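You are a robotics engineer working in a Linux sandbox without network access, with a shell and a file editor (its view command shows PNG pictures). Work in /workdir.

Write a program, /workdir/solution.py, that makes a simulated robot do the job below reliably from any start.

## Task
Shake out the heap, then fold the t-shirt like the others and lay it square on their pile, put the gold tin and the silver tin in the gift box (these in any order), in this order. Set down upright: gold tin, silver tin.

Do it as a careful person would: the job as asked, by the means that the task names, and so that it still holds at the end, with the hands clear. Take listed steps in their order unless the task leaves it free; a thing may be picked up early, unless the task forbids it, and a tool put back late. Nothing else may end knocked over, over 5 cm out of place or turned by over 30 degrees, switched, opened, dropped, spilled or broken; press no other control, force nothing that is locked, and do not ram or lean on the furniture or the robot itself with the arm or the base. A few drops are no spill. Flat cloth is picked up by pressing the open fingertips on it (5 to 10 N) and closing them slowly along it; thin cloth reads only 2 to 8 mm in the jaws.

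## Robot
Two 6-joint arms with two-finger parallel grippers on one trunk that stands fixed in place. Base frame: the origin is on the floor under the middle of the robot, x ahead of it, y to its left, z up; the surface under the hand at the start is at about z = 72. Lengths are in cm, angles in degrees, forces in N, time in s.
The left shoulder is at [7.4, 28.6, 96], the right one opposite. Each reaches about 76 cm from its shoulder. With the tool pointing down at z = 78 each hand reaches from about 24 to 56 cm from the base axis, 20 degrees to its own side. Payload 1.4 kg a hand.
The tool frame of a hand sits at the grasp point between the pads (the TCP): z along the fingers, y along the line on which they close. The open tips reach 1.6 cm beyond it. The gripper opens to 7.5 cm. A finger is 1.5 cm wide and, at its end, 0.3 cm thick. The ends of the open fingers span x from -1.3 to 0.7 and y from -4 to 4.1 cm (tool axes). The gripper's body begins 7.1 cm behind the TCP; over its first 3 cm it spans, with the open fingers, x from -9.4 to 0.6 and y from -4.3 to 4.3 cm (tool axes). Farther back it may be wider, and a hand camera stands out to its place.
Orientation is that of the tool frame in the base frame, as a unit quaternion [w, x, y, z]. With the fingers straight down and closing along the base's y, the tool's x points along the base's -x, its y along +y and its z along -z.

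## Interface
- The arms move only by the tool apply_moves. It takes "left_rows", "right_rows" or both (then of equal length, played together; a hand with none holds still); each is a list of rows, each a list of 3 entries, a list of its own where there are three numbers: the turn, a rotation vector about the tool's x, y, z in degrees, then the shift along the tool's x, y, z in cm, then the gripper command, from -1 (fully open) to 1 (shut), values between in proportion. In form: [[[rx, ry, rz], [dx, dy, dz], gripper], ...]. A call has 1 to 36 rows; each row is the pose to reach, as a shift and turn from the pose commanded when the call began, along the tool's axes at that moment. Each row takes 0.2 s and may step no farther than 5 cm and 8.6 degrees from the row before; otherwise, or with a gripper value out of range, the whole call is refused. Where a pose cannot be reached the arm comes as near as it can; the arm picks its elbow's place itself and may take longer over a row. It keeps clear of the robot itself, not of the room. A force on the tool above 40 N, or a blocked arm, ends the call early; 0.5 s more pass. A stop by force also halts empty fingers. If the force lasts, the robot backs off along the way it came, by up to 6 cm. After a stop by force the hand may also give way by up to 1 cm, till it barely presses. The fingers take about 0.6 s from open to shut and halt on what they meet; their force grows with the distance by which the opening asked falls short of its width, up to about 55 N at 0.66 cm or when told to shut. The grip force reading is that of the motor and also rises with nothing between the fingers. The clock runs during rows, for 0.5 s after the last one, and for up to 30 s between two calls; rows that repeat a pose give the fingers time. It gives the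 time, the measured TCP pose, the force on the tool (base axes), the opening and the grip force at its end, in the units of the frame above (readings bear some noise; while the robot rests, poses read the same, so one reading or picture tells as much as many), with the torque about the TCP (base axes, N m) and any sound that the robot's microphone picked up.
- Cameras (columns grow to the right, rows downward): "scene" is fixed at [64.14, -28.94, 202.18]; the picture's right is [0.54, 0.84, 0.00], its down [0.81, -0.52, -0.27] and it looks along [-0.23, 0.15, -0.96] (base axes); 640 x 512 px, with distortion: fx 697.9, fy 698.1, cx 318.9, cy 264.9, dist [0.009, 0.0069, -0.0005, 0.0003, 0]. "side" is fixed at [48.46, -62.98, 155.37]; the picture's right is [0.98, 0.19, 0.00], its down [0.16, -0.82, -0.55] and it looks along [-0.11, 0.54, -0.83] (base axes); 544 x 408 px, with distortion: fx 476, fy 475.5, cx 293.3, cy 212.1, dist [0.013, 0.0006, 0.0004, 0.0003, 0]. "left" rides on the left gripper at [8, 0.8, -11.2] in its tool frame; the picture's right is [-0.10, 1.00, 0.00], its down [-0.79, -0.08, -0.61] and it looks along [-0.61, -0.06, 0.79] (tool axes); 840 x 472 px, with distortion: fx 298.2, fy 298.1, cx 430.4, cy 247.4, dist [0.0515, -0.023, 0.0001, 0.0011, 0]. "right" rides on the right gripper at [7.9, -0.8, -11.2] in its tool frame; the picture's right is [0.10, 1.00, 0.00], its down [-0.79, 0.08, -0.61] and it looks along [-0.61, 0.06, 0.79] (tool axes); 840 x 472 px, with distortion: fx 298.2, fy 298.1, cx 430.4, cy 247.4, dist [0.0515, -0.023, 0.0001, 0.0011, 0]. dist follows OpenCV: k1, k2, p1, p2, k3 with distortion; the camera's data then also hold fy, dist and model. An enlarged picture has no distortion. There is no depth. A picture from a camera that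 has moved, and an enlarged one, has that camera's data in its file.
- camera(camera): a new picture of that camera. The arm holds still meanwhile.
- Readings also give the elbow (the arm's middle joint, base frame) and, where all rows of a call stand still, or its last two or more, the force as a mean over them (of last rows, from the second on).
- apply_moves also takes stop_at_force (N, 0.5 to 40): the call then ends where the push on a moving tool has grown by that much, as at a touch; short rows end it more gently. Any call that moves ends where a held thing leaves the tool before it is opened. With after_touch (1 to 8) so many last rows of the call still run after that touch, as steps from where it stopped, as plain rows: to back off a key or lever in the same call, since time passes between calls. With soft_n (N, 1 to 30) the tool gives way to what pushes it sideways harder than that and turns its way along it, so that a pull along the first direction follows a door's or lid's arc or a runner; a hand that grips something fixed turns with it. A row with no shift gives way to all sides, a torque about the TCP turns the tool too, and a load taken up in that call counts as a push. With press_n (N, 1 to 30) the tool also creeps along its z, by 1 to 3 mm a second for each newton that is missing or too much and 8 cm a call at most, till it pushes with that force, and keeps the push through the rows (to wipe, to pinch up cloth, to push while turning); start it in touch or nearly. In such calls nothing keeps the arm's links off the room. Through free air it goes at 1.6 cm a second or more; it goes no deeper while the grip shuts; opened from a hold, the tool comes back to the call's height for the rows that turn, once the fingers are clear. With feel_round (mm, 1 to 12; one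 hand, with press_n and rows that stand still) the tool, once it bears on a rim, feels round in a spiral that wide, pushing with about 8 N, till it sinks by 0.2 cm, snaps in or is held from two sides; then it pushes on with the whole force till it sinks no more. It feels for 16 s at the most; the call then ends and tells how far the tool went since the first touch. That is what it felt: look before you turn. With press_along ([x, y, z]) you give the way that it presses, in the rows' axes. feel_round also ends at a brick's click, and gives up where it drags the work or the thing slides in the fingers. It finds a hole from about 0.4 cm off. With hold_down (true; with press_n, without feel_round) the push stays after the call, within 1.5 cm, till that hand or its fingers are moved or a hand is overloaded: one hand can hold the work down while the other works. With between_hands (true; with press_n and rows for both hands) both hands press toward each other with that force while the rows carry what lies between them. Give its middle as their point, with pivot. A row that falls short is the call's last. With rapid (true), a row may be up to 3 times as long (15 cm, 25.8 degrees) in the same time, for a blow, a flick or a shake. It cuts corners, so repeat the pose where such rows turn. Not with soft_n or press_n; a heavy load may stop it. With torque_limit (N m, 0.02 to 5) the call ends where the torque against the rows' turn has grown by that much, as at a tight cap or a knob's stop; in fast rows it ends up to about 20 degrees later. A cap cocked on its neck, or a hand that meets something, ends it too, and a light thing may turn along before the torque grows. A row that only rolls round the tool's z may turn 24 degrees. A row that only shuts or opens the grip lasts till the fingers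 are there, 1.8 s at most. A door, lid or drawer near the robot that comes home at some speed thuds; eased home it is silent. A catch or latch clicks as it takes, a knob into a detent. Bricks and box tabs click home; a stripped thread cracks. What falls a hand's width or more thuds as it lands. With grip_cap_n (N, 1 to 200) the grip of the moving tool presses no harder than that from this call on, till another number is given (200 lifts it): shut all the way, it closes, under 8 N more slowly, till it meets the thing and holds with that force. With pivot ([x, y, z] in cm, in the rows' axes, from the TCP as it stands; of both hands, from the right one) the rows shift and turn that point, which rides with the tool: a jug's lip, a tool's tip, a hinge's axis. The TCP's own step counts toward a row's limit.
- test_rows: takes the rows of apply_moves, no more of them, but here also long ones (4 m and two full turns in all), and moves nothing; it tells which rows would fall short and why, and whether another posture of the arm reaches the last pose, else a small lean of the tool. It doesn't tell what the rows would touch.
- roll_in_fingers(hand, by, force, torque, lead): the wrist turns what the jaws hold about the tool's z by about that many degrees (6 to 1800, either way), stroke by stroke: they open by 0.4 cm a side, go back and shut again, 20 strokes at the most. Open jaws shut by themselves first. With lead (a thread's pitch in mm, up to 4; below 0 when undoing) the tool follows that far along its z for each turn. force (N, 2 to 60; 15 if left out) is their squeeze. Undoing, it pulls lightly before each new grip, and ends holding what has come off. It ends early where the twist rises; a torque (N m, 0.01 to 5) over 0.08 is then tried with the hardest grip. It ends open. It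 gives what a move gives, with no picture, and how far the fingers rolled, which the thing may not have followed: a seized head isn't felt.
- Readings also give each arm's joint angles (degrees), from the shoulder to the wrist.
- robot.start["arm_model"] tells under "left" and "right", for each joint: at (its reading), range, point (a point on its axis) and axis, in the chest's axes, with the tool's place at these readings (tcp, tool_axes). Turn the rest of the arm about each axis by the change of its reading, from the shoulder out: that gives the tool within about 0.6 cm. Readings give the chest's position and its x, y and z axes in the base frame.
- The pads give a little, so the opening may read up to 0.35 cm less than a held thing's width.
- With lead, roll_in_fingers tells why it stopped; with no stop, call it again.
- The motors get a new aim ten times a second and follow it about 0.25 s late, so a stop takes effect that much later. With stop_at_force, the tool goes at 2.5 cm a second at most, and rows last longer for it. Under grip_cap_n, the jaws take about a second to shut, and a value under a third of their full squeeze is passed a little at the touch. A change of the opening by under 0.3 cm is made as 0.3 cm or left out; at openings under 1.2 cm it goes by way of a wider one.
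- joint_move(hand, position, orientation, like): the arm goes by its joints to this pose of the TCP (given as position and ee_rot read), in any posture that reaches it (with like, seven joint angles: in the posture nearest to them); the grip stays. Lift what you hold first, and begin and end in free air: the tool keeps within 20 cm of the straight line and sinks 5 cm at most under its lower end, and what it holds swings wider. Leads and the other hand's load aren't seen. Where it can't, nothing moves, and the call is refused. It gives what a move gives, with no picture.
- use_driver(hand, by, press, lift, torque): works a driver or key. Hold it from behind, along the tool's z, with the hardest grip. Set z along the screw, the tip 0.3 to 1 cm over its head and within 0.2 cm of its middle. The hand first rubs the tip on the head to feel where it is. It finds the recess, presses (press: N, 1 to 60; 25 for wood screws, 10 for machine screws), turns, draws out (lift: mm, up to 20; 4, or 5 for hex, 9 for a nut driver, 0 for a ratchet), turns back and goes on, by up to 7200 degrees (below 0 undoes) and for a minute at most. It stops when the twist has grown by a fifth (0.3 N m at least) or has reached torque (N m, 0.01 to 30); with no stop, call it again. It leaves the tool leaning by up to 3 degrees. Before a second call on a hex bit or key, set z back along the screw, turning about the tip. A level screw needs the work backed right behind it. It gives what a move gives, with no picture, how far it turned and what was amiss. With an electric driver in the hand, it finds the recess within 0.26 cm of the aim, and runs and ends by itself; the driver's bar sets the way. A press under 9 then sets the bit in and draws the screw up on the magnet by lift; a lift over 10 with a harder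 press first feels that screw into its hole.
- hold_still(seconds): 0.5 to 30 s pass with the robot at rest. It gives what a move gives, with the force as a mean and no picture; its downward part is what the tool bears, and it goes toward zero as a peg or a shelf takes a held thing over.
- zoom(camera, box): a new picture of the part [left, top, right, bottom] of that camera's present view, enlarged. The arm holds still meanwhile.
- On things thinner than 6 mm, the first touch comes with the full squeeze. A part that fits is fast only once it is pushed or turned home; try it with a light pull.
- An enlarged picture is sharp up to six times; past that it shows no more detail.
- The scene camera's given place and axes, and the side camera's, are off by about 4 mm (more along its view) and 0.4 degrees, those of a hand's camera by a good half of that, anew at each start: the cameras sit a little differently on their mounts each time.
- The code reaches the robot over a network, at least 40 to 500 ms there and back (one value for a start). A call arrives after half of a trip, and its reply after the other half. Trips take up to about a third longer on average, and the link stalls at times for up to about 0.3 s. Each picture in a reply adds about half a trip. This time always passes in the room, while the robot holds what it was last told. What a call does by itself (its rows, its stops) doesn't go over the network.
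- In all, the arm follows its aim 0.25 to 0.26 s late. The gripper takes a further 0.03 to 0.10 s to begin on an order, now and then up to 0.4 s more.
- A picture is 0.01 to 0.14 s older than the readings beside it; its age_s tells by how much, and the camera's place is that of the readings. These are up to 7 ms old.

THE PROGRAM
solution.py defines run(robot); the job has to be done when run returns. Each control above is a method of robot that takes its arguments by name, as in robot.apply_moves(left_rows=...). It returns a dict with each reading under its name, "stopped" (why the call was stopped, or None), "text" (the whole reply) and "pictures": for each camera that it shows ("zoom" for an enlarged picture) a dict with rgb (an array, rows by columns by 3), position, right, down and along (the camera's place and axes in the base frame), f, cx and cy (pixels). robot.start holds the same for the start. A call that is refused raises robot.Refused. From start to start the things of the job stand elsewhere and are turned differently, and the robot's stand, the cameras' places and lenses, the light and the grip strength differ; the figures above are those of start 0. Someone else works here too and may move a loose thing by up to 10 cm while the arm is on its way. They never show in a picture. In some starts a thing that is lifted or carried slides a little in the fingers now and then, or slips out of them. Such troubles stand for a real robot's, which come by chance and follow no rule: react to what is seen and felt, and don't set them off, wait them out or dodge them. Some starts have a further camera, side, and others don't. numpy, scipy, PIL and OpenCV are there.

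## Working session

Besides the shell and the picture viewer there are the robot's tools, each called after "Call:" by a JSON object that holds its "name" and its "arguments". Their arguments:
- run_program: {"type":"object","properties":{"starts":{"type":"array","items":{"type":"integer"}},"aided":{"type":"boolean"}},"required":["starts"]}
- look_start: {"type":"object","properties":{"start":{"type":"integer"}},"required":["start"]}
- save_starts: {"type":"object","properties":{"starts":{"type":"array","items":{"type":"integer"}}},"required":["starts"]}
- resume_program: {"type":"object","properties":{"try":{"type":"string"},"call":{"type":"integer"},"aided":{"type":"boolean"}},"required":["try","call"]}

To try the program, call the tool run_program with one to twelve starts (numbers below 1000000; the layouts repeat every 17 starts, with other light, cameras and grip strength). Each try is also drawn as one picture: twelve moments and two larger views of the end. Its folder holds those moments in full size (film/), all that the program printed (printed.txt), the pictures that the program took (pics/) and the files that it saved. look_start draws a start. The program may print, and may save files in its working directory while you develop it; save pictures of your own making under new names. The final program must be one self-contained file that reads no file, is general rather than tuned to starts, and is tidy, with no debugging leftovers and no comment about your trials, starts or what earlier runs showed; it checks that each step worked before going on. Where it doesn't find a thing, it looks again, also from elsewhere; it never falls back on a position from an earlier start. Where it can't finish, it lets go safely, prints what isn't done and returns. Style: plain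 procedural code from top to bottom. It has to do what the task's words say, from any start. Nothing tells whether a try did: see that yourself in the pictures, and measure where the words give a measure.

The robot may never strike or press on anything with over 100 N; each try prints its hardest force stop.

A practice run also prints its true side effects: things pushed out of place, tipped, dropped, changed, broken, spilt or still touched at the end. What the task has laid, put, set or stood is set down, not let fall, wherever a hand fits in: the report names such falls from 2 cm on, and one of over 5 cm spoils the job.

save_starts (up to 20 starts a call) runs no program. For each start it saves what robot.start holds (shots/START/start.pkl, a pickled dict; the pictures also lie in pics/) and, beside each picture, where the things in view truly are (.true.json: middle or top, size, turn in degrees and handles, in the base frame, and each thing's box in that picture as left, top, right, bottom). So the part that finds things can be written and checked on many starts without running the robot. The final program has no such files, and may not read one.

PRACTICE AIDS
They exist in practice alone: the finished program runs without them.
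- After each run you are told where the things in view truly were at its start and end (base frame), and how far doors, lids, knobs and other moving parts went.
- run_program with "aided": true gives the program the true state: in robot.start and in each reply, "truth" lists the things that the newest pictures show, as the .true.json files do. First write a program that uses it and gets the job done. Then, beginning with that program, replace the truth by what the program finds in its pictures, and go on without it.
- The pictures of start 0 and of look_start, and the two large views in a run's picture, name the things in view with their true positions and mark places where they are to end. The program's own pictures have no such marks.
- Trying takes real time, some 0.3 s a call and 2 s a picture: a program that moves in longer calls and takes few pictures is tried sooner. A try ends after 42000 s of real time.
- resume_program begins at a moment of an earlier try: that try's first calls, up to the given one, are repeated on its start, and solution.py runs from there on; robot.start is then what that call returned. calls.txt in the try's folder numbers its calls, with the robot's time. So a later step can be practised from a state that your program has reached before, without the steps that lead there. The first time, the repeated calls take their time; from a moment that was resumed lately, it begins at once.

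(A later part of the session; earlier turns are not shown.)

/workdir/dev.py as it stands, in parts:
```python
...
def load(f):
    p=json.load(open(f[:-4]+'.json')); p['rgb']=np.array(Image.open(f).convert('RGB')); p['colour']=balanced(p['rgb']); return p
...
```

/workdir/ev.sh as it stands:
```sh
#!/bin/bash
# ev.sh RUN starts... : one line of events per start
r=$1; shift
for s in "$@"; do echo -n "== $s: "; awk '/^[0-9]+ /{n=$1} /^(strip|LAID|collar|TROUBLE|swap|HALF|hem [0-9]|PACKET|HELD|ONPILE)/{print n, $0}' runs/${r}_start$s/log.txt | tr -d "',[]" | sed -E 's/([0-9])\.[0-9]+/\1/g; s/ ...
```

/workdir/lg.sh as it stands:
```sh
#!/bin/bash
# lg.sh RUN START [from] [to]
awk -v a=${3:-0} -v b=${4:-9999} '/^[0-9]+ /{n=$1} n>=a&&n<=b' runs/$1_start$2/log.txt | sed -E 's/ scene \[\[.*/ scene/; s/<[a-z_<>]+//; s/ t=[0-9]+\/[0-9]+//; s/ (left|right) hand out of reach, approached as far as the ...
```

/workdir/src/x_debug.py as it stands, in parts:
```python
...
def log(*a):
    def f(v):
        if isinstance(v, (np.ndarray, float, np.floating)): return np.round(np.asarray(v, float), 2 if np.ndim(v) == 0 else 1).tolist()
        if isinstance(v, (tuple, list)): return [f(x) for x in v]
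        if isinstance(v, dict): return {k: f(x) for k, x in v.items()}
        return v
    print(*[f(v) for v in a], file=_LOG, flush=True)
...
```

```bash
cd /workdir; W=2600 ./ev.sh 067 136 138 140 143 145 147 148 149 151 | sed -E 's/[0-9]+ (HELD|ONPILE)[^|]*\|?//g'
```

```text
== 136: 34 st 26 H0:13 S3:5|44 st 43 S3:5 H1:4|54 st 45 H1:3 S3:6|66 L 50 S3:7 H1:3|82 L 41 S3:7 H0:6|100 L 44 S3:7 S2:4|117 L 32 H0:2 H1:3|117 collar 58 -17 0|135 swap S3:1|142 swap S2:2|156 L 49 S2:2 S3:2|173 L 32 H1:2 H0:3|173 collar 59 -17 0|177 hem 23 4|183 HALF 40 -18 177 35 23 23 23|195 HALF 57 -10 17 34 22 23 22|214 PACKET 46 -5 -110 print -111 along -9 14 near -10 far 9 fill 92 cr|
== 138: 44 st 20 H1:10 S2:2|54 st 47 S2:1 S3:0|65 L 51 S3:3 S2:2|82 L 32 H0:2 H1:3|82 collar 59 -11 0|100 swap S3:2|107 swap S2:6|119 L 43 S2:2 S3:2|136 L 32 H1:2 H0:4|136 collar 60 -10 0|140 hem 24 5|146 HALF 42 -9 176 33 22 23 24|159 HALF 57 -6 15 34 22 23 22|178 PACKET 43 1 -107 print -105 along -9 14 near -10 far 10 fill 88 cr|
== 140: 38 st 23 H1:15 S3:5|48 st 39 S3:5 H1:2|58 st 43 H1:3 S3:6|70 L 47 S3:20 H1:2|85 L 32 S2:22 S3:3|85 collar 61 -18 122|103 L 32 H1:16 H0:15|103 collar 46 -17 19|129 L 36 S2:11 S3:7|147 L 32 H1:4 H0:6|147 collar 56 -17 1|151 hem 22 3|157 HALF 36 -18 173 26 21 23 23|157 !! fold across shirt is crooked|167 st 46 S3:3 H1:2|177 st 44 S2:2 S3:1|188 L 47 S3:3 S2:1|201 L 32 S3:20 H1:2|201 collar 36 -14 25|223 L 48 S3:7 H1:4|239 L 44 S3:8 S2:2|257 L 32 H0:6 H1:3|257 collar 54 -17 0|275 swap S3:2|282 swap S2:2|296 L 53 S2:8 S3:2|314 L 32 H1:3 H0:4|314 collar 59 -17 0|318 hem 24 5|324 HALF 40 -17 172 32 21 23 23|331 !! fingers did not catch fold|336 st 35 S3:15 S2:4|346 st 45 S2:3 S3:1|357 L 46 S3:3 S2:2|372 L 32 H1:6 S2:2|372 collar 54 -18 125|398 L 38 H0:3 S3:3|415 L 53 H0:3 S2:8|431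 L 32 H0:4 H1:5|431 collar 58 -18 1|455 swap S3:5|462 swap S2:13|473 L 32 S2:19 S3:6|473 collar 59 -20 27|491 swap H1:6|498 swap H0:0|509 L 32 H0:3 H1:4|509 collar 59 -20 0|527 swap S3:1
== 143: 32 st 29 H1:14 S3:1|42 st 46 S3:3 H1:10|52 L 46 H1:8 S3:3|69 L 45 S2:7 S3:3|87 L 32 H1:3 H0:3|87 collar 58 -13 0|91 hem 24 6|97 HALF 39 -11 181 36 26 26 24|109 HALF 60 -10 17 35 23 25 25|132 PACKET 46 -1 -120 print -118 along -7 19 near -11 far 8 fill 82 cr|132 !! folded shirt is not square|142 st 32 H1:10 S2:6|152 st 45 S2:5 S3:2|163 L 48 S3:2 S2:5|178 L 32 H1:4 S2:5|178 collar 51 -14 59|199 L 38 H0:2 S3:3|217 L 32 H1:3 S2:13|217 collar 45 -16 20|238 L 39 H0:8 S3:5|255 L 52 H1:11 S3:5|272 L 44 H1:10 S2:6|288 L 52 H0:9 S2:6|305 L 43 H0:10 S3:5|322 L 54 H0:9 S2:9|330 !! hem was not found|338 st 50 S3:3 H1:10|348 st 45 H1:6 S3:5|359 L 48 S3:11 H1:5|375 L 39 S2:5 H1:5|393 L 43 S2:5 S3:7|411 L 32 H1:3 H0:2|411 collar 58 -14 0|415 hem 23 3|421 HALF 39 -12 181 32 24 24 23|433 HALF 59 -10 18 34 22 23 24|452 PACKET 51 0 -107 print -109 along -7 19 near -14 far 6 fill 82 cre|452 !! folded shirt is not square|462 st 46 S3:16 H0:4|472 st 45 H0:5 S2:7
== 145: 35 st 40 S3:21 H0:1|46 st 43 H0:4 S2:9|57 st 39 S2:8 H0:4|68 L 39 H0:3 S2:8|83 L 37 H0:3 S3:3|100 L 45 H0:3 S2:5|116 L 38 S3:14 S2:6|133 L 46 H0:6 S2:5|149 L 40 H0:6 S3:3|157 !! hem was not found|166 st 50 S3:3 H1:3|177 st 46 H1:3 S3:1|190 L 53 S3:2 H1:3|206 L 39 S2:3 H1:3|222 L 41 S2:3 S3:6|240 L 32 H1:2 H0:2|240 collar 58 -10 0|244 hem 23 4|251 HALF 37 -10 176 32 22 23 23|264 HALF 57 -6 16 35 22 24 22|284 PACKET 43 -0 -111 print -112 along -11 13 near -9 far 9 fill 86 cr|
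== 147: 29 st 27 H1:8 S2:1|39 st 48 S2:1 S3:0|50 L 51 S3:1 S2:1|67 L 32 H0:2 H1:3|67 collar 63 -17 0|85 swap S3:1|92 swap S2:2|104 L 45 S2:3 S3:3|121 L 32 H1:2 H0:4|121 collar 63 -18 0|125 hem 24 6|131 HALF 46 -19 180 32 22 23 22|143 HALF 59 -11 17 33 22 23 22|162 PACKET 51 -4 -105 print -107 along -10 14 near -12 far 7 fill 88 c|
== 148: 49 st 44 S2:14 H0:1|59 st 49 H0:3 S2:16|69 L 48 S2:11 H0:3|85 L 39 S3:3 H0:3|101 L 44 S2:7 H0:3|117 L 44 S2:7 S3:3|133 L 39 H0:4 S3:3|149 L 43 S2:10 S3:3|157 !! hem was not found|165 st 47 H0:11 S2:5|175 st 45 S2:5 H0:3|186 L 49 H0:2 S2:5|202 L 40 H1:2 S2:6|219 L 52 H0:4 S2:6|235 L 40 H0:4 S3:3|252 L 43 S2:10 S3:3|268 L 38 H0:3 S3:3|276 !! hem was not found|284 st 50 S3:3 H1:5|294 st 45 H1:3 S3:2|305 L 49 S3:2 H1:2|320 L 48 S3:2 S2:3|338 L 32 H0:3 H1:3|338 collar 58 -10 0|362 swap S3:2|369 swap S2:3|382 L 51 S2:3 S3:3|400 L 32 H1:3 H0:3|400 collar 58 -10 0|404 hem 23 5|410 HALF 38 -7 175 32 22 22 23|422 HALF 58 -6 17 33 22 25 23|441 PACKET 44 1 -106 print -104 along -10 15 near -11 far 9 fill 83 cr|
== 149: 35 st 26 H1:8 S2:2|46 st 48 S2:2 S3:1|57 L 49 S3:2 S2:2|75 L 32 H0:4 H1:3|75 collar 59 -18 0|94 swap S3:7|101 swap S2:1|114 L 44 S2:3 S3:6|132 L 32 H1:2 H0:2|132 collar 59 -17 0|136 hem 23 5|143 HALF 38 -17 180 35 24 24 23|156 HALF 58 -13 17 35 23 24 24|176 PACKET 47 -3 -105 print -106 along -8 16 near -11 far 8 fill 91 cr|
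== 151: 33 st 32 H1:13 S3:1|43 st 48 S3:2 S2:2|54 L 51 S2:1 S3:2|71 L 32 H1:1 H0:3|71 collar 60 -11 0|75 hem 23 4|81 HALF 41 -11 177 32 22 22 23|93 HALF 57 -5 17 33 22 23 22|112 PACKET 46 -2 -111 print -113 along -10 13 near -11 far 8 fill 89 c|
```

```bash
cd /workdir; cat > tmp/tc.py <<'EOF'
import sys, glob, ast, re, numpy as np
def rot(p, a):
    a = np.radians(a); return np.asarray(p) @ np.array([[np.cos(a), np.sin(a)], [-np.sin(a), np.cos(a)]])
for run in sys.argv[1:]:
  for d in sorted(glob.glob('runs/%s_start*' % run)):
    L = open(d + '/log.txt').read().split('\n')
    for i, l in enumerate(L):
        if l.startswith('TRUE {\'name'):
            t = ast.literal_eval(l[5:l.index('}') + 1]); sl = ast.literal_eval(l[l.index('}') + 2:])
            c, yaw = sl[-1]; a = yaw + 90
            a = (a + 70 + 90) % 180 - 90 - 70
            loc = rot(np.array(t['corners'])[:, :2] - c, -a)
            o = sorted(range(4), key=lambda k: (loc[k, 0] > 0, loc[k, 1] > 0))
            ex = abs(loc[o]) - (10.75, 12.2)
            neck = rot(np.array(t['neck'])[:2] - c, -a)
            print(d[5:], 'foot-near %4.1f %4.1f | foot-far %4.1f %4.1f | coll-near %4.1f %4.1f | coll-far %4.1f %4.1f' % tuple(ex.ravel()), '| neck %.1f %.1f' % tuple(neck), 'top %.1f' % (t['top_z'] - 78.8), 'own', np.round(rot(np.array(t['own_corners'])[:, :2] - c, -a)).astype(int).tolist())
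            print('      ', next((x for x in L[i:i + 4] if x.startswith(('ONPILE', 'TROUBLE'))), ''))
EOF
python3 tmp/tc.py 058 067; python3 - <<'EOF'
import json,glob
t=json.load(open(glob.glob('/workdir/shots/3/pics/*right*.true.json')[0]))
for x in (t if isinstance(t,list) else t.get('things',t)):
    if 'fold' in str(x.get('name')) or 'goal' in str(x.get('name')) : print(x)
EOF
```

```text
058_start57 foot-near  1.1 -1.7 | foot-far  2.4 -2.3 | coll-near -0.1 -2.3 | coll-far -2.4 -3.5 | neck 11.2 -0.9 top 3.8 own [[8, 5], [7, 2], [6, 1], [-4, -4]]
       ONPILE [-0.8, -1.6] 5.98 out 1.43 [-0.8, 1.2, -0.2, -0.5] crease 0.0
058_start59 foot-near  2.5 -2.7 | foot-far  3.9 -1.1 | coll-near -3.3 -0.6 | coll-far -2.9 -2.9 | neck 9.4 -0.9 top 3.3 own [[5, 3], [7, -3], [1, 3], [-3, -4]]
       ONPILE [-1.0, -0.7] 2.31 out 0.92 [0.0, 0.5, 0.0, -1.0] crease 0.0
058_start60 foot-near -0.7 -1.4 | foot-far  3.7 -5.3 | coll-near -0.1 -2.1 | coll-far -2.5 -3.6 | neck 10.5 -1.3 top 4.8 own [[6, -1], [10, -4], [-1, 3], [3, -4]]
       ONPILE [-0.0, -0.9] 4.1 out 1.54 [-0.5, -0.5, -2.2, -1.2] crease 0.0
058_start65 foot-near  1.7 -1.9 | foot-far  3.4 -2.1 | coll-near -0.8 -2.2 | coll-far -1.2 -2.2 | neck 11.1 1.2 top 3.1 own [[7, 3], [6, 0], [2, 4], [0, -4]]
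       ONPILE [-0.7, 0.4] 0.8 out 1.3 [-0.8, -0.8, 0.0, 0.0] crease 0.0
058_start66 foot-near  1.4 -2.7 | foot-far  2.4 -0.9 | coll-near -3.0 -1.0 | coll-far -1.3 -4.2 | neck 10.0 -0.2 top 3.3 own [[8, 1], [8, -2], [0, 2], [-4, -4]]
       ONPILE [-0.8, 0.7] -1.61 out 1.43 [-1.0, 0.2, 0.8, -0.5] crease 0.0
058_start69 foot-near  3.0 -0.6 | foot-far  5.1 -4.7 | coll-near -2.0 -1.0 | coll-far -4.2 -2.0 | neck 9.9 -0.0 top 3.2 own [[4, 2], [4, -6], [-1, 2], [1, -4]]
       ONPILE [-1.7, -0.6] 3.45 out 1.91 [1.8, 0.2, -1.2, -0.2] crease 0.0
058_start79 foot-near  0.5 -1.7 | foot-far  3.4 -1.7 | coll-near -2.6  0.7 | coll-far -4.1 -1.8 | neck 8.7 -0.4 top 4.1 own [[0, 0], [5, 1], [1, -1], [-4, -1]]
       ONPILE [-1.0, -1.2] 7.51 out 2.39 [1.8, 2.2, -0.2, -0.2] crease 10.31
058_start80 foot-near  1.7 -0.2 | foot-far  3.1 -3.9 | coll-near -1.4 -1.6 | coll-far -2.8 -1.7 | neck 10.8 0.3 top 4.2 own [[7, 2], [3, -3], [-1, 0], [1, -4]]
       ONPILE [-0.8, 0.6] 1.89 out 1.4 [1.2, -0.2, -0.8, 0.0] crease 0.0
067_start136 foot-near  1.1 -1.4 | foot-far  0.3 -1.2 | coll-near -2.3 -0.6 | coll-far -1.2 -6.0 | neck 9.6 -2.0 top 4.2 own [[5, 0], [8, -3], [-2, 1], [-5, -3]]
       ONPILE [-0.0, -0.5] 0.56 out 1.67 [0.5, -0.2, 1.8, -0.2] crease 0.0
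067_start138 foot-near  2.0 -2.6 | foot-far  2.8 -1.6 | coll-near -0.7 -2.2 | coll-far -2.7 -2.2 | neck 10.7 -0.8 top 2.9 own [[9, 6], [7, 1], [2, 4], [-3, -3]]
       ONPILE [-0.4, -0.3] 0.58 out 0.72 [-0.5, -0.2, 0.8, -0.5] crease 0.0
067_start145 foot-near  1.4 -2.2 | foot-far  3.2 -1.8 | coll-near -1.3 -1.8 | coll-far  0.9 -7.1 | neck 10.8 -0.3 top 3.5 own [[4, -4], [6, -1], [0, 3], [-4, -5]]
       ONPILE [-0.8, -0.7] -0.18 out 1.27 [-0.8, -0.5, -0.2, -2.5] crease 0.0
067_start147 foot-near  0.2 -2.6 | foot-far -0.2 -1.7 | coll-near -0.3 -2.1 | coll-far -0.8 -1.2 | neck 11.3 0.7 top 4.9 own [[8, 4], [8, -3], [0, 2], [2, -3]]
       ONPILE [0.3, -0.6] 3.87 out 0.24 [0.2, 0.0, -1.0, 0.0] crease 0.0
067_start148 foot-near  0.4 -0.1 | foot-far  4.2 -4.0 | coll-near -0.4 -2.4 | coll-far -2.0 -2.9 | neck 10.7 1.3 top 4.5 own [[4, 1], [4, 0], [-1, 2], [0, -1]]
       ONPILE [-0.1, 0.4] 4.49 out 0.68 [0.0, -1.5, -0.2, -0.8] crease 1.38
067_start149 foot-near -0.8 -0.9 | foot-far  3.4 -1.8 | coll-near -0.2 -1.4 | coll-far -1.9 -5.9 | neck 9.0 0.4 top 4.4 own [[6, 0], [9, -11], [0, -1], [-5, -4]]
       ONPILE [-0.7, -1.1] 6.14 out 1.3 [0.8, 0.0, -0.8, -0.8] crease 0.0
067_start151 foot-near  1.0 -2.2 | foot-far  2.3 -1.4 | coll-near -0.3 -2.7 | coll-far  0.4 -4.2 | neck 11.0 -0.4 top 3.5 own [[7, 1], [9, -2], [-2, 1], [0, -4]]
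       ONPILE [-0.2, 0.1] 3.25 out 0.72 [-0.2, -0.8, 0.8, -0.2] crease 0.0
```

```bash
cd /workdir; grep -n "PILE_SIZE =\|BOARD_SIZE =\|PILE_SIZE," src/*.py | head; sed -i 's/(10.75, 12.2)/(12.2, 10.75)/' tmp/tc.py; python3 tmp/tc.py 058 067 | cut -c1-130
```

```text
src/b_vision.py:262:PILE_SIZE, PILE_TOP = (24.4, 21.5), 78.8
src/b_vision.py:294:    return fit_rectangle(score, PILE_SIZE, centre, 3, upward + wrap(angle - upward, 90) + np.arange(-5, 6, 5))
058_start57 foot-near -0.4 -0.3 | foot-far  0.9 -0.9 | coll-near -1.6 -0.8 | coll-far -3.8 -2.1 | neck 11.2 -0.9 top 3.8 own [[8, 
       ONPILE [-0.8, -1.6] 5.98 out 1.43 [-0.8, 1.2, -0.2, -0.5] crease 0.0
058_start59 foot-near  1.0 -1.2 | foot-far  2.5  0.3 | coll-near -4.8  0.9 | coll-far -4.3 -1.4 | neck 9.4 -0.9 top 3.3 own [[5, 3
       ONPILE [-1.0, -0.7] 2.31 out 0.92 [0.0, 0.5, 0.0, -1.0] crease 0.0
058_start60 foot-near -2.1  0.1 | foot-far  2.3 -3.9 | coll-near -1.6 -0.6 | coll-far -3.9 -2.2 | neck 10.5 -1.3 top 4.8 own [[6, 
       ONPILE [-0.0, -0.9] 4.1 out 1.54 [-0.5, -0.5, -2.2, -1.2] crease 0.0
058_start65 foot-near  0.3 -0.4 | foot-far  2.0 -0.6 | coll-near -2.3 -0.7 | coll-far -2.7 -0.8 | neck 11.1 1.2 top 3.1 own [[7, 3
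       ONPILE [-0.7, 0.4] 0.8 out 1.3 [-0.8, -0.8, 0.0, 0.0] crease 0.0
058_start66 foot-near -0.0 -1.2 | foot-far  1.0  0.6 | coll-near -4.5  0.5 | coll-far -2.8 -2.8 | neck 10.0 -0.2 top 3.3 own [[8, 
       ONPILE [-0.8, 0.7] -1.61 out 1.43 [-1.0, 0.2, 0.8, -0.5] crease 0.0
058_start69 foot-near  1.5  0.8 | foot-far  3.7 -3.3 | coll-near -3.5  0.5 | coll-far -5.6 -0.6 | neck 9.9 -0.0 top 3.2 own [[4, 2
       ONPILE [-1.7, -0.6] 3.45 out 1.91 [1.8, 0.2, -1.2, -0.2] crease 0.0
058_start79 foot-near -0.9 -0.3 | foot-far  2.0 -0.2 | coll-near -4.1  2.2 | coll-far -5.6 -0.3 | neck 8.7 -0.4 top 4.1 own [[0, 0
       ONPILE [-1.0, -1.2] 7.51 out 2.39 [1.8, 2.2, -0.2, -0.2] crease 10.31
058_start80 foot-near  0.3  1.3 | foot-far  1.6 -2.4 | coll-near -2.9 -0.2 | coll-far -4.3 -0.2 | neck 10.8 0.3 top 4.2 own [[7, 2
       ONPILE [-0.8, 0.6] 1.89 out 1.4 [1.2, -0.2, -0.8, 0.0] crease 0.0
067_start136 foot-near -0.4  0.1 | foot-far -1.2  0.3 | coll-near -3.7  0.8 | coll-far -2.7 -4.5 | neck 9.6 -2.0 top 4.2 own [[5, 
       ONPILE [-0.0, -0.5] 0.56 out 1.67 [0.5, -0.2, 1.8, -0.2] crease 0.0
067_start138 foot-near  0.6 -1.2 | foot-far  1.4 -0.1 | coll-near -2.2 -0.8 | coll-far -4.1 -0.8 | neck 10.7 -0.8 top 2.9 own [[9,
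       ONPILE [-0.4, -0.3] 0.58 out 0.72 [-0.5, -0.2, 0.8, -0.5] crease 0.0
067_start145 foot-near -0.1 -0.7 | foot-far  1.8 -0.4 | coll-near -2.8 -0.4 | coll-far -0.6 -5.7 | neck 10.8 -0.3 top 3.5 own [[4,
       ONPILE [-0.8, -0.7] -0.18 out 1.27 [-0.8, -0.5, -0.2, -2.5] crease 0.0
067_start147 foot-near -1.3 -1.2 | foot-far -1.7 -0.2 | coll-near -1.7 -0.6 | coll-far -2.2  0.2 | neck 11.3 0.7 top 4.9 own [[8, 
       ONPILE [0.3, -0.6] 3.87 out 0.24 [0.2, 0.0, -1.0, 0.0] crease 0.0
067_start148 foot-near -1.1  1.4 | foot-far  2.7 -2.6 | coll-near -1.8 -1.0 | coll-far -3.5 -1.5 | neck 10.7 1.3 top 4.5 own [[4, 
       ONPILE [-0.1, 0.4] 4.49 out 0.68 [0.0, -1.5, -0.2, -0.8] crease 1.38
067_start149 foot-near -2.3  0.5 | foot-far  2.0 -0.4 | coll-near -1.6  0.1 | coll-far -3.4 -4.5 | neck 9.0 0.4 top 4.4 own [[6, 0
       ONPILE [-0.7, -1.1] 6.14 out 1.3 [0.8, 0.0, -0.8, -0.8] crease 0.0
067_start151 foot-near -0.5 -0.7 | foot-far  0.8  0.0 | coll-near -1.7 -1.3 | coll-far -1.1 -2.8 | neck 11.0 -0.4 top 3.5 own [[7,
       ONPILE [-0.2, 0.1] 3.25 out 0.72 [-0.2, -0.8, 0.8, -0.2] crease 0.0
```

```bash
cd /workdir; cat > tmp/zs.py <<'EOF'
import sys, glob, cv2, numpy as np
run = sys.argv[1]; rows = []; S = 330
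for s in sys.argv[2:]:
    ims = []
    for f in sorted(glob.glob('runs/%s_start%s/z_*_scene.png' % (run, s)))[-5:]:
        im = cv2.resize(cv2.imread(f), (S, S)); cv2.putText(im, s + ' ' + f.split('/')[-1][2:10], (5, 20), 0, 0.6, (0, 0, 255), 2); ims.append(im)
    rows += ims
while len(rows) % 5: rows.append(np.zeros_like(rows[0]))
cv2.imwrite('tmp/m.png', np.vstack([np.hstack(rows[i:i + 5]) for i in range(0, len(rows), 5)]))
EOF
python3 tmp/zs.py 067 136 147 138 145 148 149 151
```

```text
(no output)
```

View /workdir/tmp/m.png

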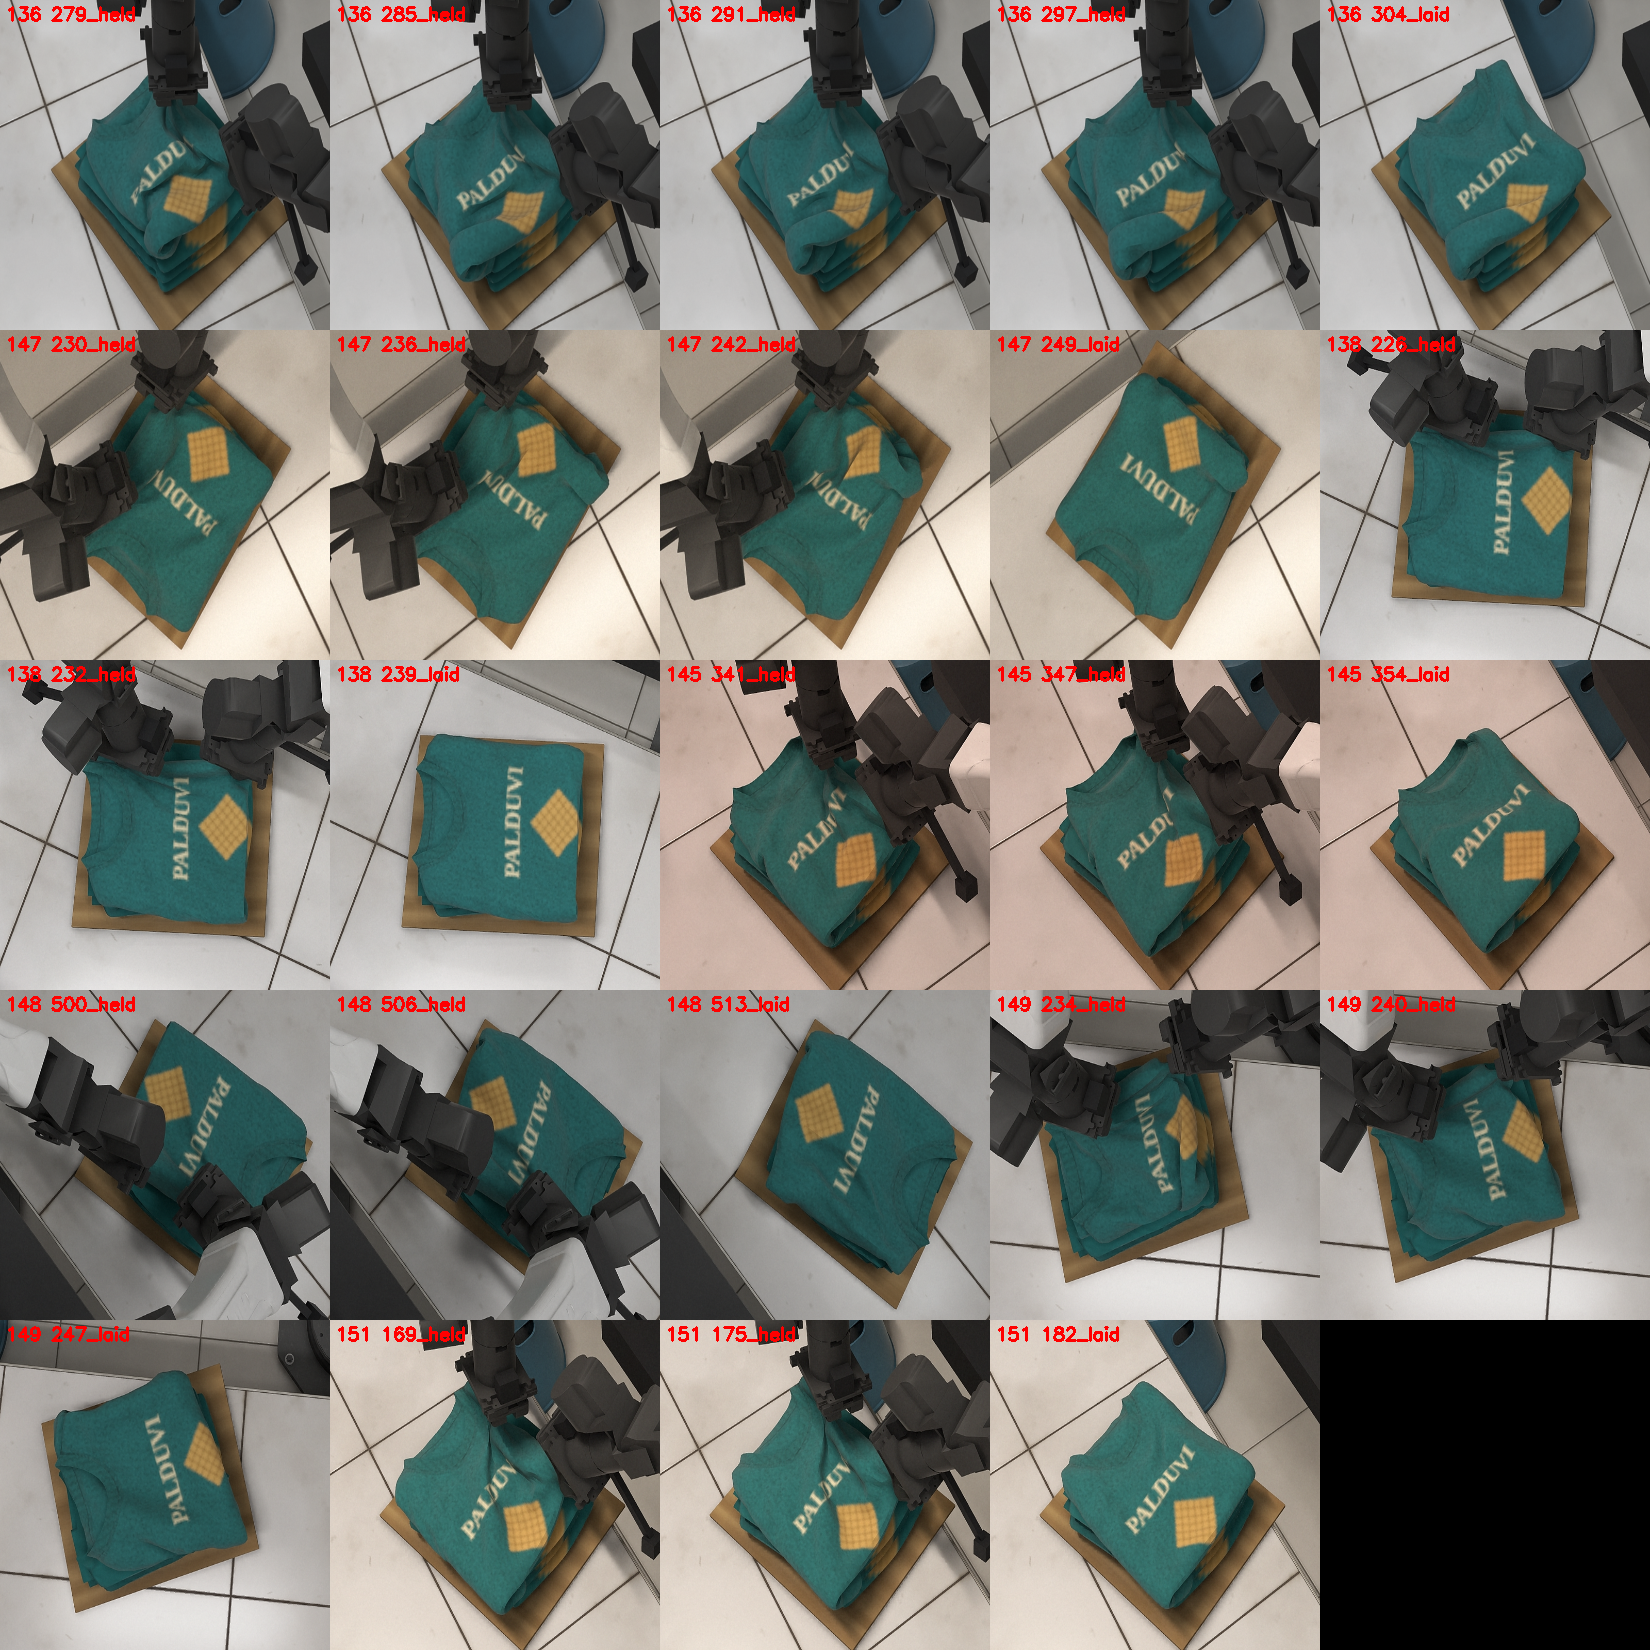

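```bash
cd /workdir; for p in "136 264 280" "147 215 243" "138 211 227" "149 219 241"; do set -- $p; echo "== $1"; W=190 ./lg.sh 067 $1 $2 $3 | grep -v "sight\|see_\|^word\|zoom"; done
```

```text
== 136
take packet -9.5 {'left': -10.75, 'right': -10.5}
misfit right [33.8, -9.9] [-0.0, 1.0] [-0.1, 0.7]
267 pinch r 33.5,-9.7,77.0,58,19,0 e-0.0,-0.1,0.0 1° F0,1,1 w6.48
268 pinch r 36.2,-11.4,76.3,58,19,0 e-0.7,0.0,-0.9 1° F1,1,-1 w0.66
misfit left [39.5, 5.7] [-1.2, -0.8] [-0.9, -0.4]
271 pinch l 38.8,5.8,77.0,-110,21,0 e0.3,-0.2,-0.2 2° F-0,1,1 w6.49
272 pinch l 41.9,4.7,76.3,-110,21,0 e-0.9,0.1,-0.8 1° F-1,-0,-0 w0.72
273 carry l 46.4,3.4,112.3,-55,42,-55 e-0.1,0.4,-0.9 1° F-1,0,-1 w0.66 | r 41.4,-13.0,112.4,41,34,29 e0.7,0.1,-0.5 2° F0,1,-2 w0.66
274 carry l 29.9,-30.8,111.4,-69,80,-5 e-0.0,0.2,0.3 2° F-1,-0,-2 w0.64 | r 34.7,-47.0,112.5,-15,28,93 e-0.5,0.7,0.6 2° F-1,1,-1 w0.65
275 carry l 46.4,-26.0,101.0,-55,76,-18 e-0.4,-0.5,1.3 1° F1,-1,-0 w0.64 | r 51.7,-42.4,102.1,19,18,75 e-0.3,-0.2,0.4 2° F-3,2,-2 w0.65
276 carry l 30.6,-30.9,83.5,-68,54,-5 e1.4,-0.1,0.6 2° F-1,3,-0 w0.64 | r 35.6,-47.2,84.2,20,12,58 e0.8,-0.1,-0.3 1° F0,-0,-0 w0.65
HELD [1.6, -0.2] 6.73 [-1.0, -0.2] by [2.7, -1.6] 0 21.5 word 10.4
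280 carry l 34.6,-29.4,111.3,-64,82,-9 e-0.4,0.4,-2.9 2° F2,-4,-1 w0.64 | r 39.4,-45.7,112.5,-10,28,93 e-0.4,0.5,-1.0 3° F-1,2,-1 w0.65
== 147
take packet -10.88 {'left': -12.13, 'right': -11.13}
misfit right [38.8, -8.2] [-0.5, -0.8] [-0.3, -0.5]
218 pinch r 38.3,-9.1,77.0,62,19,0 e-0.1,-0.1,-0.0 1° F0,1,1 w6.51
219 pinch r 41.2,-10.6,76.3,62,19,0 e-0.6,-0.3,-1.3 1° F1,-0,-0 w0.68
misfit left [43.3, 7.8] [-1.5, -2.8] [-1.0, -1.6]
222 pinch l 42.5,6.7,77.0,-106,21,0 e0.2,-0.0,0.1 1° F0,-0,1 w6.48
223 pinch l 45.6,5.8,76.3,-106,21,0 e-0.2,-0.3,-0.3 1° F-0,-1,-0 w0.62
224 carry l 51.2,4.8,112.2,-55,48,-51 e-0.5,0.2,-1.9 2° F-1,-0,-2 w0.62 | r 47.2,-12.0,112.4,39,38,35 e0.0,-0.0,-0.9 2° F-0,-0,-2 w0.68
225 carry l 37.6,-28.6,111.3,-62,82,-5 e0.2,0.5,0.9 2° F-0,1,-2 w0.62 | r 44.2,-44.2,112.5,-5,28,93 e-0.2,0.9,1.1 2° F-1,2,-2 w0.68
226 carry l 53.0,-21.9,102.2,-55,82,-11 e-0.8,-0.6,0.8 1° F0,-0,0 w0.62 | r 59.7,-37.8,103.3,23,34,77 e-0.4,-0.3,0.6 1° F1,1,1 w0.65
227 carry l 37.8,-28.8,83.5,-62,56,-5 e1.0,0.2,0.7 1° F-1,0,1 w0.62 | r 44.8,-44.3,84.2,30,10,58 e0.7,0.2,-0.7 2° F1,0,0 w0.65
HELD [0.1, 0.5] 0.23 [1.5, 1.0] by [1.3, -2.6] 0 22.9 word 10.73
231 carry l 41.6,-26.9,111.3,-58,84,-8 e-0.1,-0.1,-2.4 2° F1,-3,0 w0.62 | r 48.2,-42.4,112.5,-1,30,93 e-0.1,0.2,-0.6 3° F-2,1,-2 w0.65
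232 carry l 37.1,-28.8,111.3,-62,82,-4 e0.0,-0.0,-0.3 1° F0,-2,-1 w0.62 | r 43.7,-44.3,112.5,-6,28,93 e0.0,0.1,0.3 3° F0,1,0 w0.65
233 carry l 52.7,-22.0,101.5,-55,80,-11 e-1.0,-0.3,2.4 1° F1,-3,0 w0.62 | r 59.4,-37.8,102.6,24,32,76 e-0.8,-0.3,1.0 2° F-0,2,1 w0.65
234 carry l 37.5,-28.9,83.5,-62,56,-5 e1.2,0.2,1.0 2° F1,-2,0 w0.59 | r 44.5,-44.4,84.2,30,10,58 e0.9,0.2,-1.0 1° F1,2,-0 w0.65
HELD [-0.2, 0.1] 4.96 [1.8, 1.2] by [1.3, -2.9] -0.07 22.17 word 10.53
237 carry l 41.3,-26.9,111.3,-58,84,-8 e-0.0,-0.0,-2.9 2° F1,-2,0 w0.62 | r 48.0,-42.5,112.5,-1,30,93 e0.1,0.0,-0.6 3° F1,1,-1 w0.65
238 carry l 36.8,-28.8,111.3,-62,82,-5 e0.0,0.0,-0.7 1° F0,-1,-2 w0.62 | r 43.0,-44.5,112.5,-6,28,93 e-0.0,-0.0,0.6 3° F-0,2,0 w0.65
239 carry l 53.0,-22.2,100.2,-55,80,-13 e-1.3,-0.1,2.2 1° F-1,-1,-0 w0.62 | r 59.4,-38.3,101.3,26,30,73 e-0.9,-0.1,0.8 2° F-2,2,-0 w0.65
240 carry l 37.6,-28.7,83.5,-62,56,-6 e1.3,0.3,0.8 2° F-2,3,-0 w0.62 | r 44.2,-44.4,84.2,30,10,58 e0.8,0.0,-0.4 1° F0,2,0 w0.65
HELD [0.3, -0.6] 4.83 [0.2, 0.2] by [1.4, -3.0] -1.56 20.78 word 10.05
243 carry l 37.6,-28.7,82.2,-62,56,-6 e0.6,-0.2,0.9 2° F1,-2,1 w0.62 | r 44.2,-44.4,82.9,30,10,58 e0.1,-0.2,0.1 1° F2,1,0 w0.65
== 138
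take packet -9.88 {'left': -10.25, 'right': -10.38}
misfit right [31.5, -3.6] [0.5, 0.8] [0.3, 0.5]
214 pinch r 31.6,-3.6,77.0,60,19,0 e-0.0,-0.0,-0.1 2° F-1,-1,1 w6.47
215 pinch r 34.4,-5.2,76.3,60,19,0 e-0.3,0.2,-0.9 1° F1,2,-1 w0.62
misfit left [36.6, 12.2] [-0.5, -0.5] [-0.3, -0.3]
218 pinch l 36.5,12.4,77.0,-108,21,0 e-0.2,0.2,-0.1 2° F-2,1,0 w6.47
219 pinch l 39.5,11.4,76.3,-108,21,0 e-0.5,-0.0,-0.8 2° F-1,0,0 w0.74
220 carry l 43.9,10.4,112.4,-55,38,-53 e0.8,-0.9,0.3 2° F-1,0,-3 w0.74 | r 39.3,-6.6,112.4,50,34,22 e-0.5,-0.0,-0.4 1° F0,-0,-1 w0.62
221 carry l 30.3,-22.5,111.8,-65,64,-6 e0.1,-0.1,-0.7 2° F-0,2,-2 w0.74 | r 35.6,-38.9,112.5,-1,28,93 e-0.7,0.3,0.5 1° F0,2,-0 w0.59
222 carry l 46.9,-17.1,100.9,-55,58,-17 e-0.4,-0.4,0.4 1° F2,-4,0 w0.74 | r 52.7,-33.6,101.6,30,18,74 e-0.0,0.1,0.7 2° F-3,2,-0 w0.47
223 carry l 31.2,-22.7,83.9,-64,38,-7 e0.7,0.4,-0.5 1° F2,-5,-1 w0.74 | r 36.8,-38.9,84.2,34,12,58 e0.7,0.2,-0.7 2° F1,2,-0 w0.47
HELD [-0.8, 0.2] -0.22 [1.5, 0.5] by [2.3, -1.3] 0 21.0 word 12.55
227 carry l 35.1,-20.9,111.8,-60,64,-11 e-0.0,-0.5,-1.8 4° F1,-1,-0 w0.74 | r 40.5,-37.3,112.5,3,28,93 e-0.7,-0.2,-0.5 2° F-0,2,-1 w0.47
== 149
take packet -8.06 {'left': -11.37, 'right': -11.38}
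misfit right [34.3, -10.7] [-0.5, 1.5] [-0.4, 1.0]
222 pinch r 33.6,-10.1,77.0,62,19,0 e-0.0,0.0,-0.1 1° F-0,-1,2 w6.47
223 pinch r 36.4,-11.7,76.3,62,19,0 e-0.7,-0.2,-1.1 1° F-1,-0,1 w0.73
misfit left [38.9, 5.2] [-1.0, -0.0] [-0.7, 0.0]
226 pinch l 38.3,5.8,77.0,-106,21,0 e0.1,-0.1,0.0 1° F1,1,1 w6.51
227 pinch l 41.4,4.9,76.3,-106,21,0 e-0.9,0.2,-1.1 1° F1,-1,-1 w0.66
228 carry l 46.8,3.8,112.3,-55,42,-51 e0.6,0.0,-0.4 1° F-1,-0,-1 w0.66 | r 42.3,-13.0,112.4,40,34,34 e0.7,0.1,-0.3 1° F1,-1,-1 w0.73
229 carry l 30.5,-31.9,111.3,-68,82,-1 e-0.2,0.2,-0.1 2° F0,1,-1 w0.66 | r 36.1,-48.1,112.5,-16,28,93 e-0.8,0.5,0.6 1° F-1,2,-1 w0.73
230 carry l 46.1,-26.1,102.1,-55,78,-14 e-0.6,-0.5,1.2 1° F0,-0,-1 w0.66 | r 52.2,-42.4,103.3,17,20,77 e-0.1,-0.2,0.5 1° F-3,2,-1 w0.73
231 carry l 30.7,-32.1,83.5,-68,56,-1 e1.0,0.3,0.4 1° F-1,1,-1 w0.66 | r 36.6,-48.4,84.2,19,12,58 e0.6,-0.1,-0.4 1° F1,-1,1 w0.73
HELD [-0.4, -1.8] 4.29 [-1.5, -0.5] by [4.1, -2.4] 0 22.7 word 11.98
235 carry l 34.6,-30.4,111.3,-65,84,-5 e-0.2,-0.2,-2.8 3° F1,-2,-1 w0.66 | r 40.3,-46.6,112.5,-11,28,93 e-0.0,0.4,-0.6 2° F1,-1,0 w0.73
236 carry l 31.4,-31.6,111.3,-68,84,-3 e0.1,-0.1,-0.1 2° F0,-1,-2 w0.66 | r 36.6,-47.9,112.5,-15,28,93 e-0.0,0.1,0.5 2° F-0,1,1 w0.73
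237 carry l 47.4,-26.0,101.3,-55,78,-15 e-1.0,0.1,1.5 1° F-0,0,-1 w0.66 | r 53.0,-42.6,102.4,18,28,75 e-0.3,0.2,-0.7 3° F0,2,1 w0.73
238 carry l 31.9,-31.7,83.5,-67,56,-3 e0.9,0.0,1.5 1° F0,-0,0 w0.66 | r 37.4,-48.1,84.2,20,12,58 e0.4,-0.6,0.8 1° F1,0,0 w0.73
HELD [-0.6, -1.0] 5.81 [-0.5, -0.5] by [4.3, -1.4] -1.29 21.88 word 12.3
241 carry l 31.9,-31.7,82.2,-67,56,-3 e0.1,-0.2,0.5 1° F1,-0,0 w0.66 | r 37.4,-48.1,82.9,20,12,58 e0.1,-0.4,0.6 1° F0,0,-0 w0.73
```

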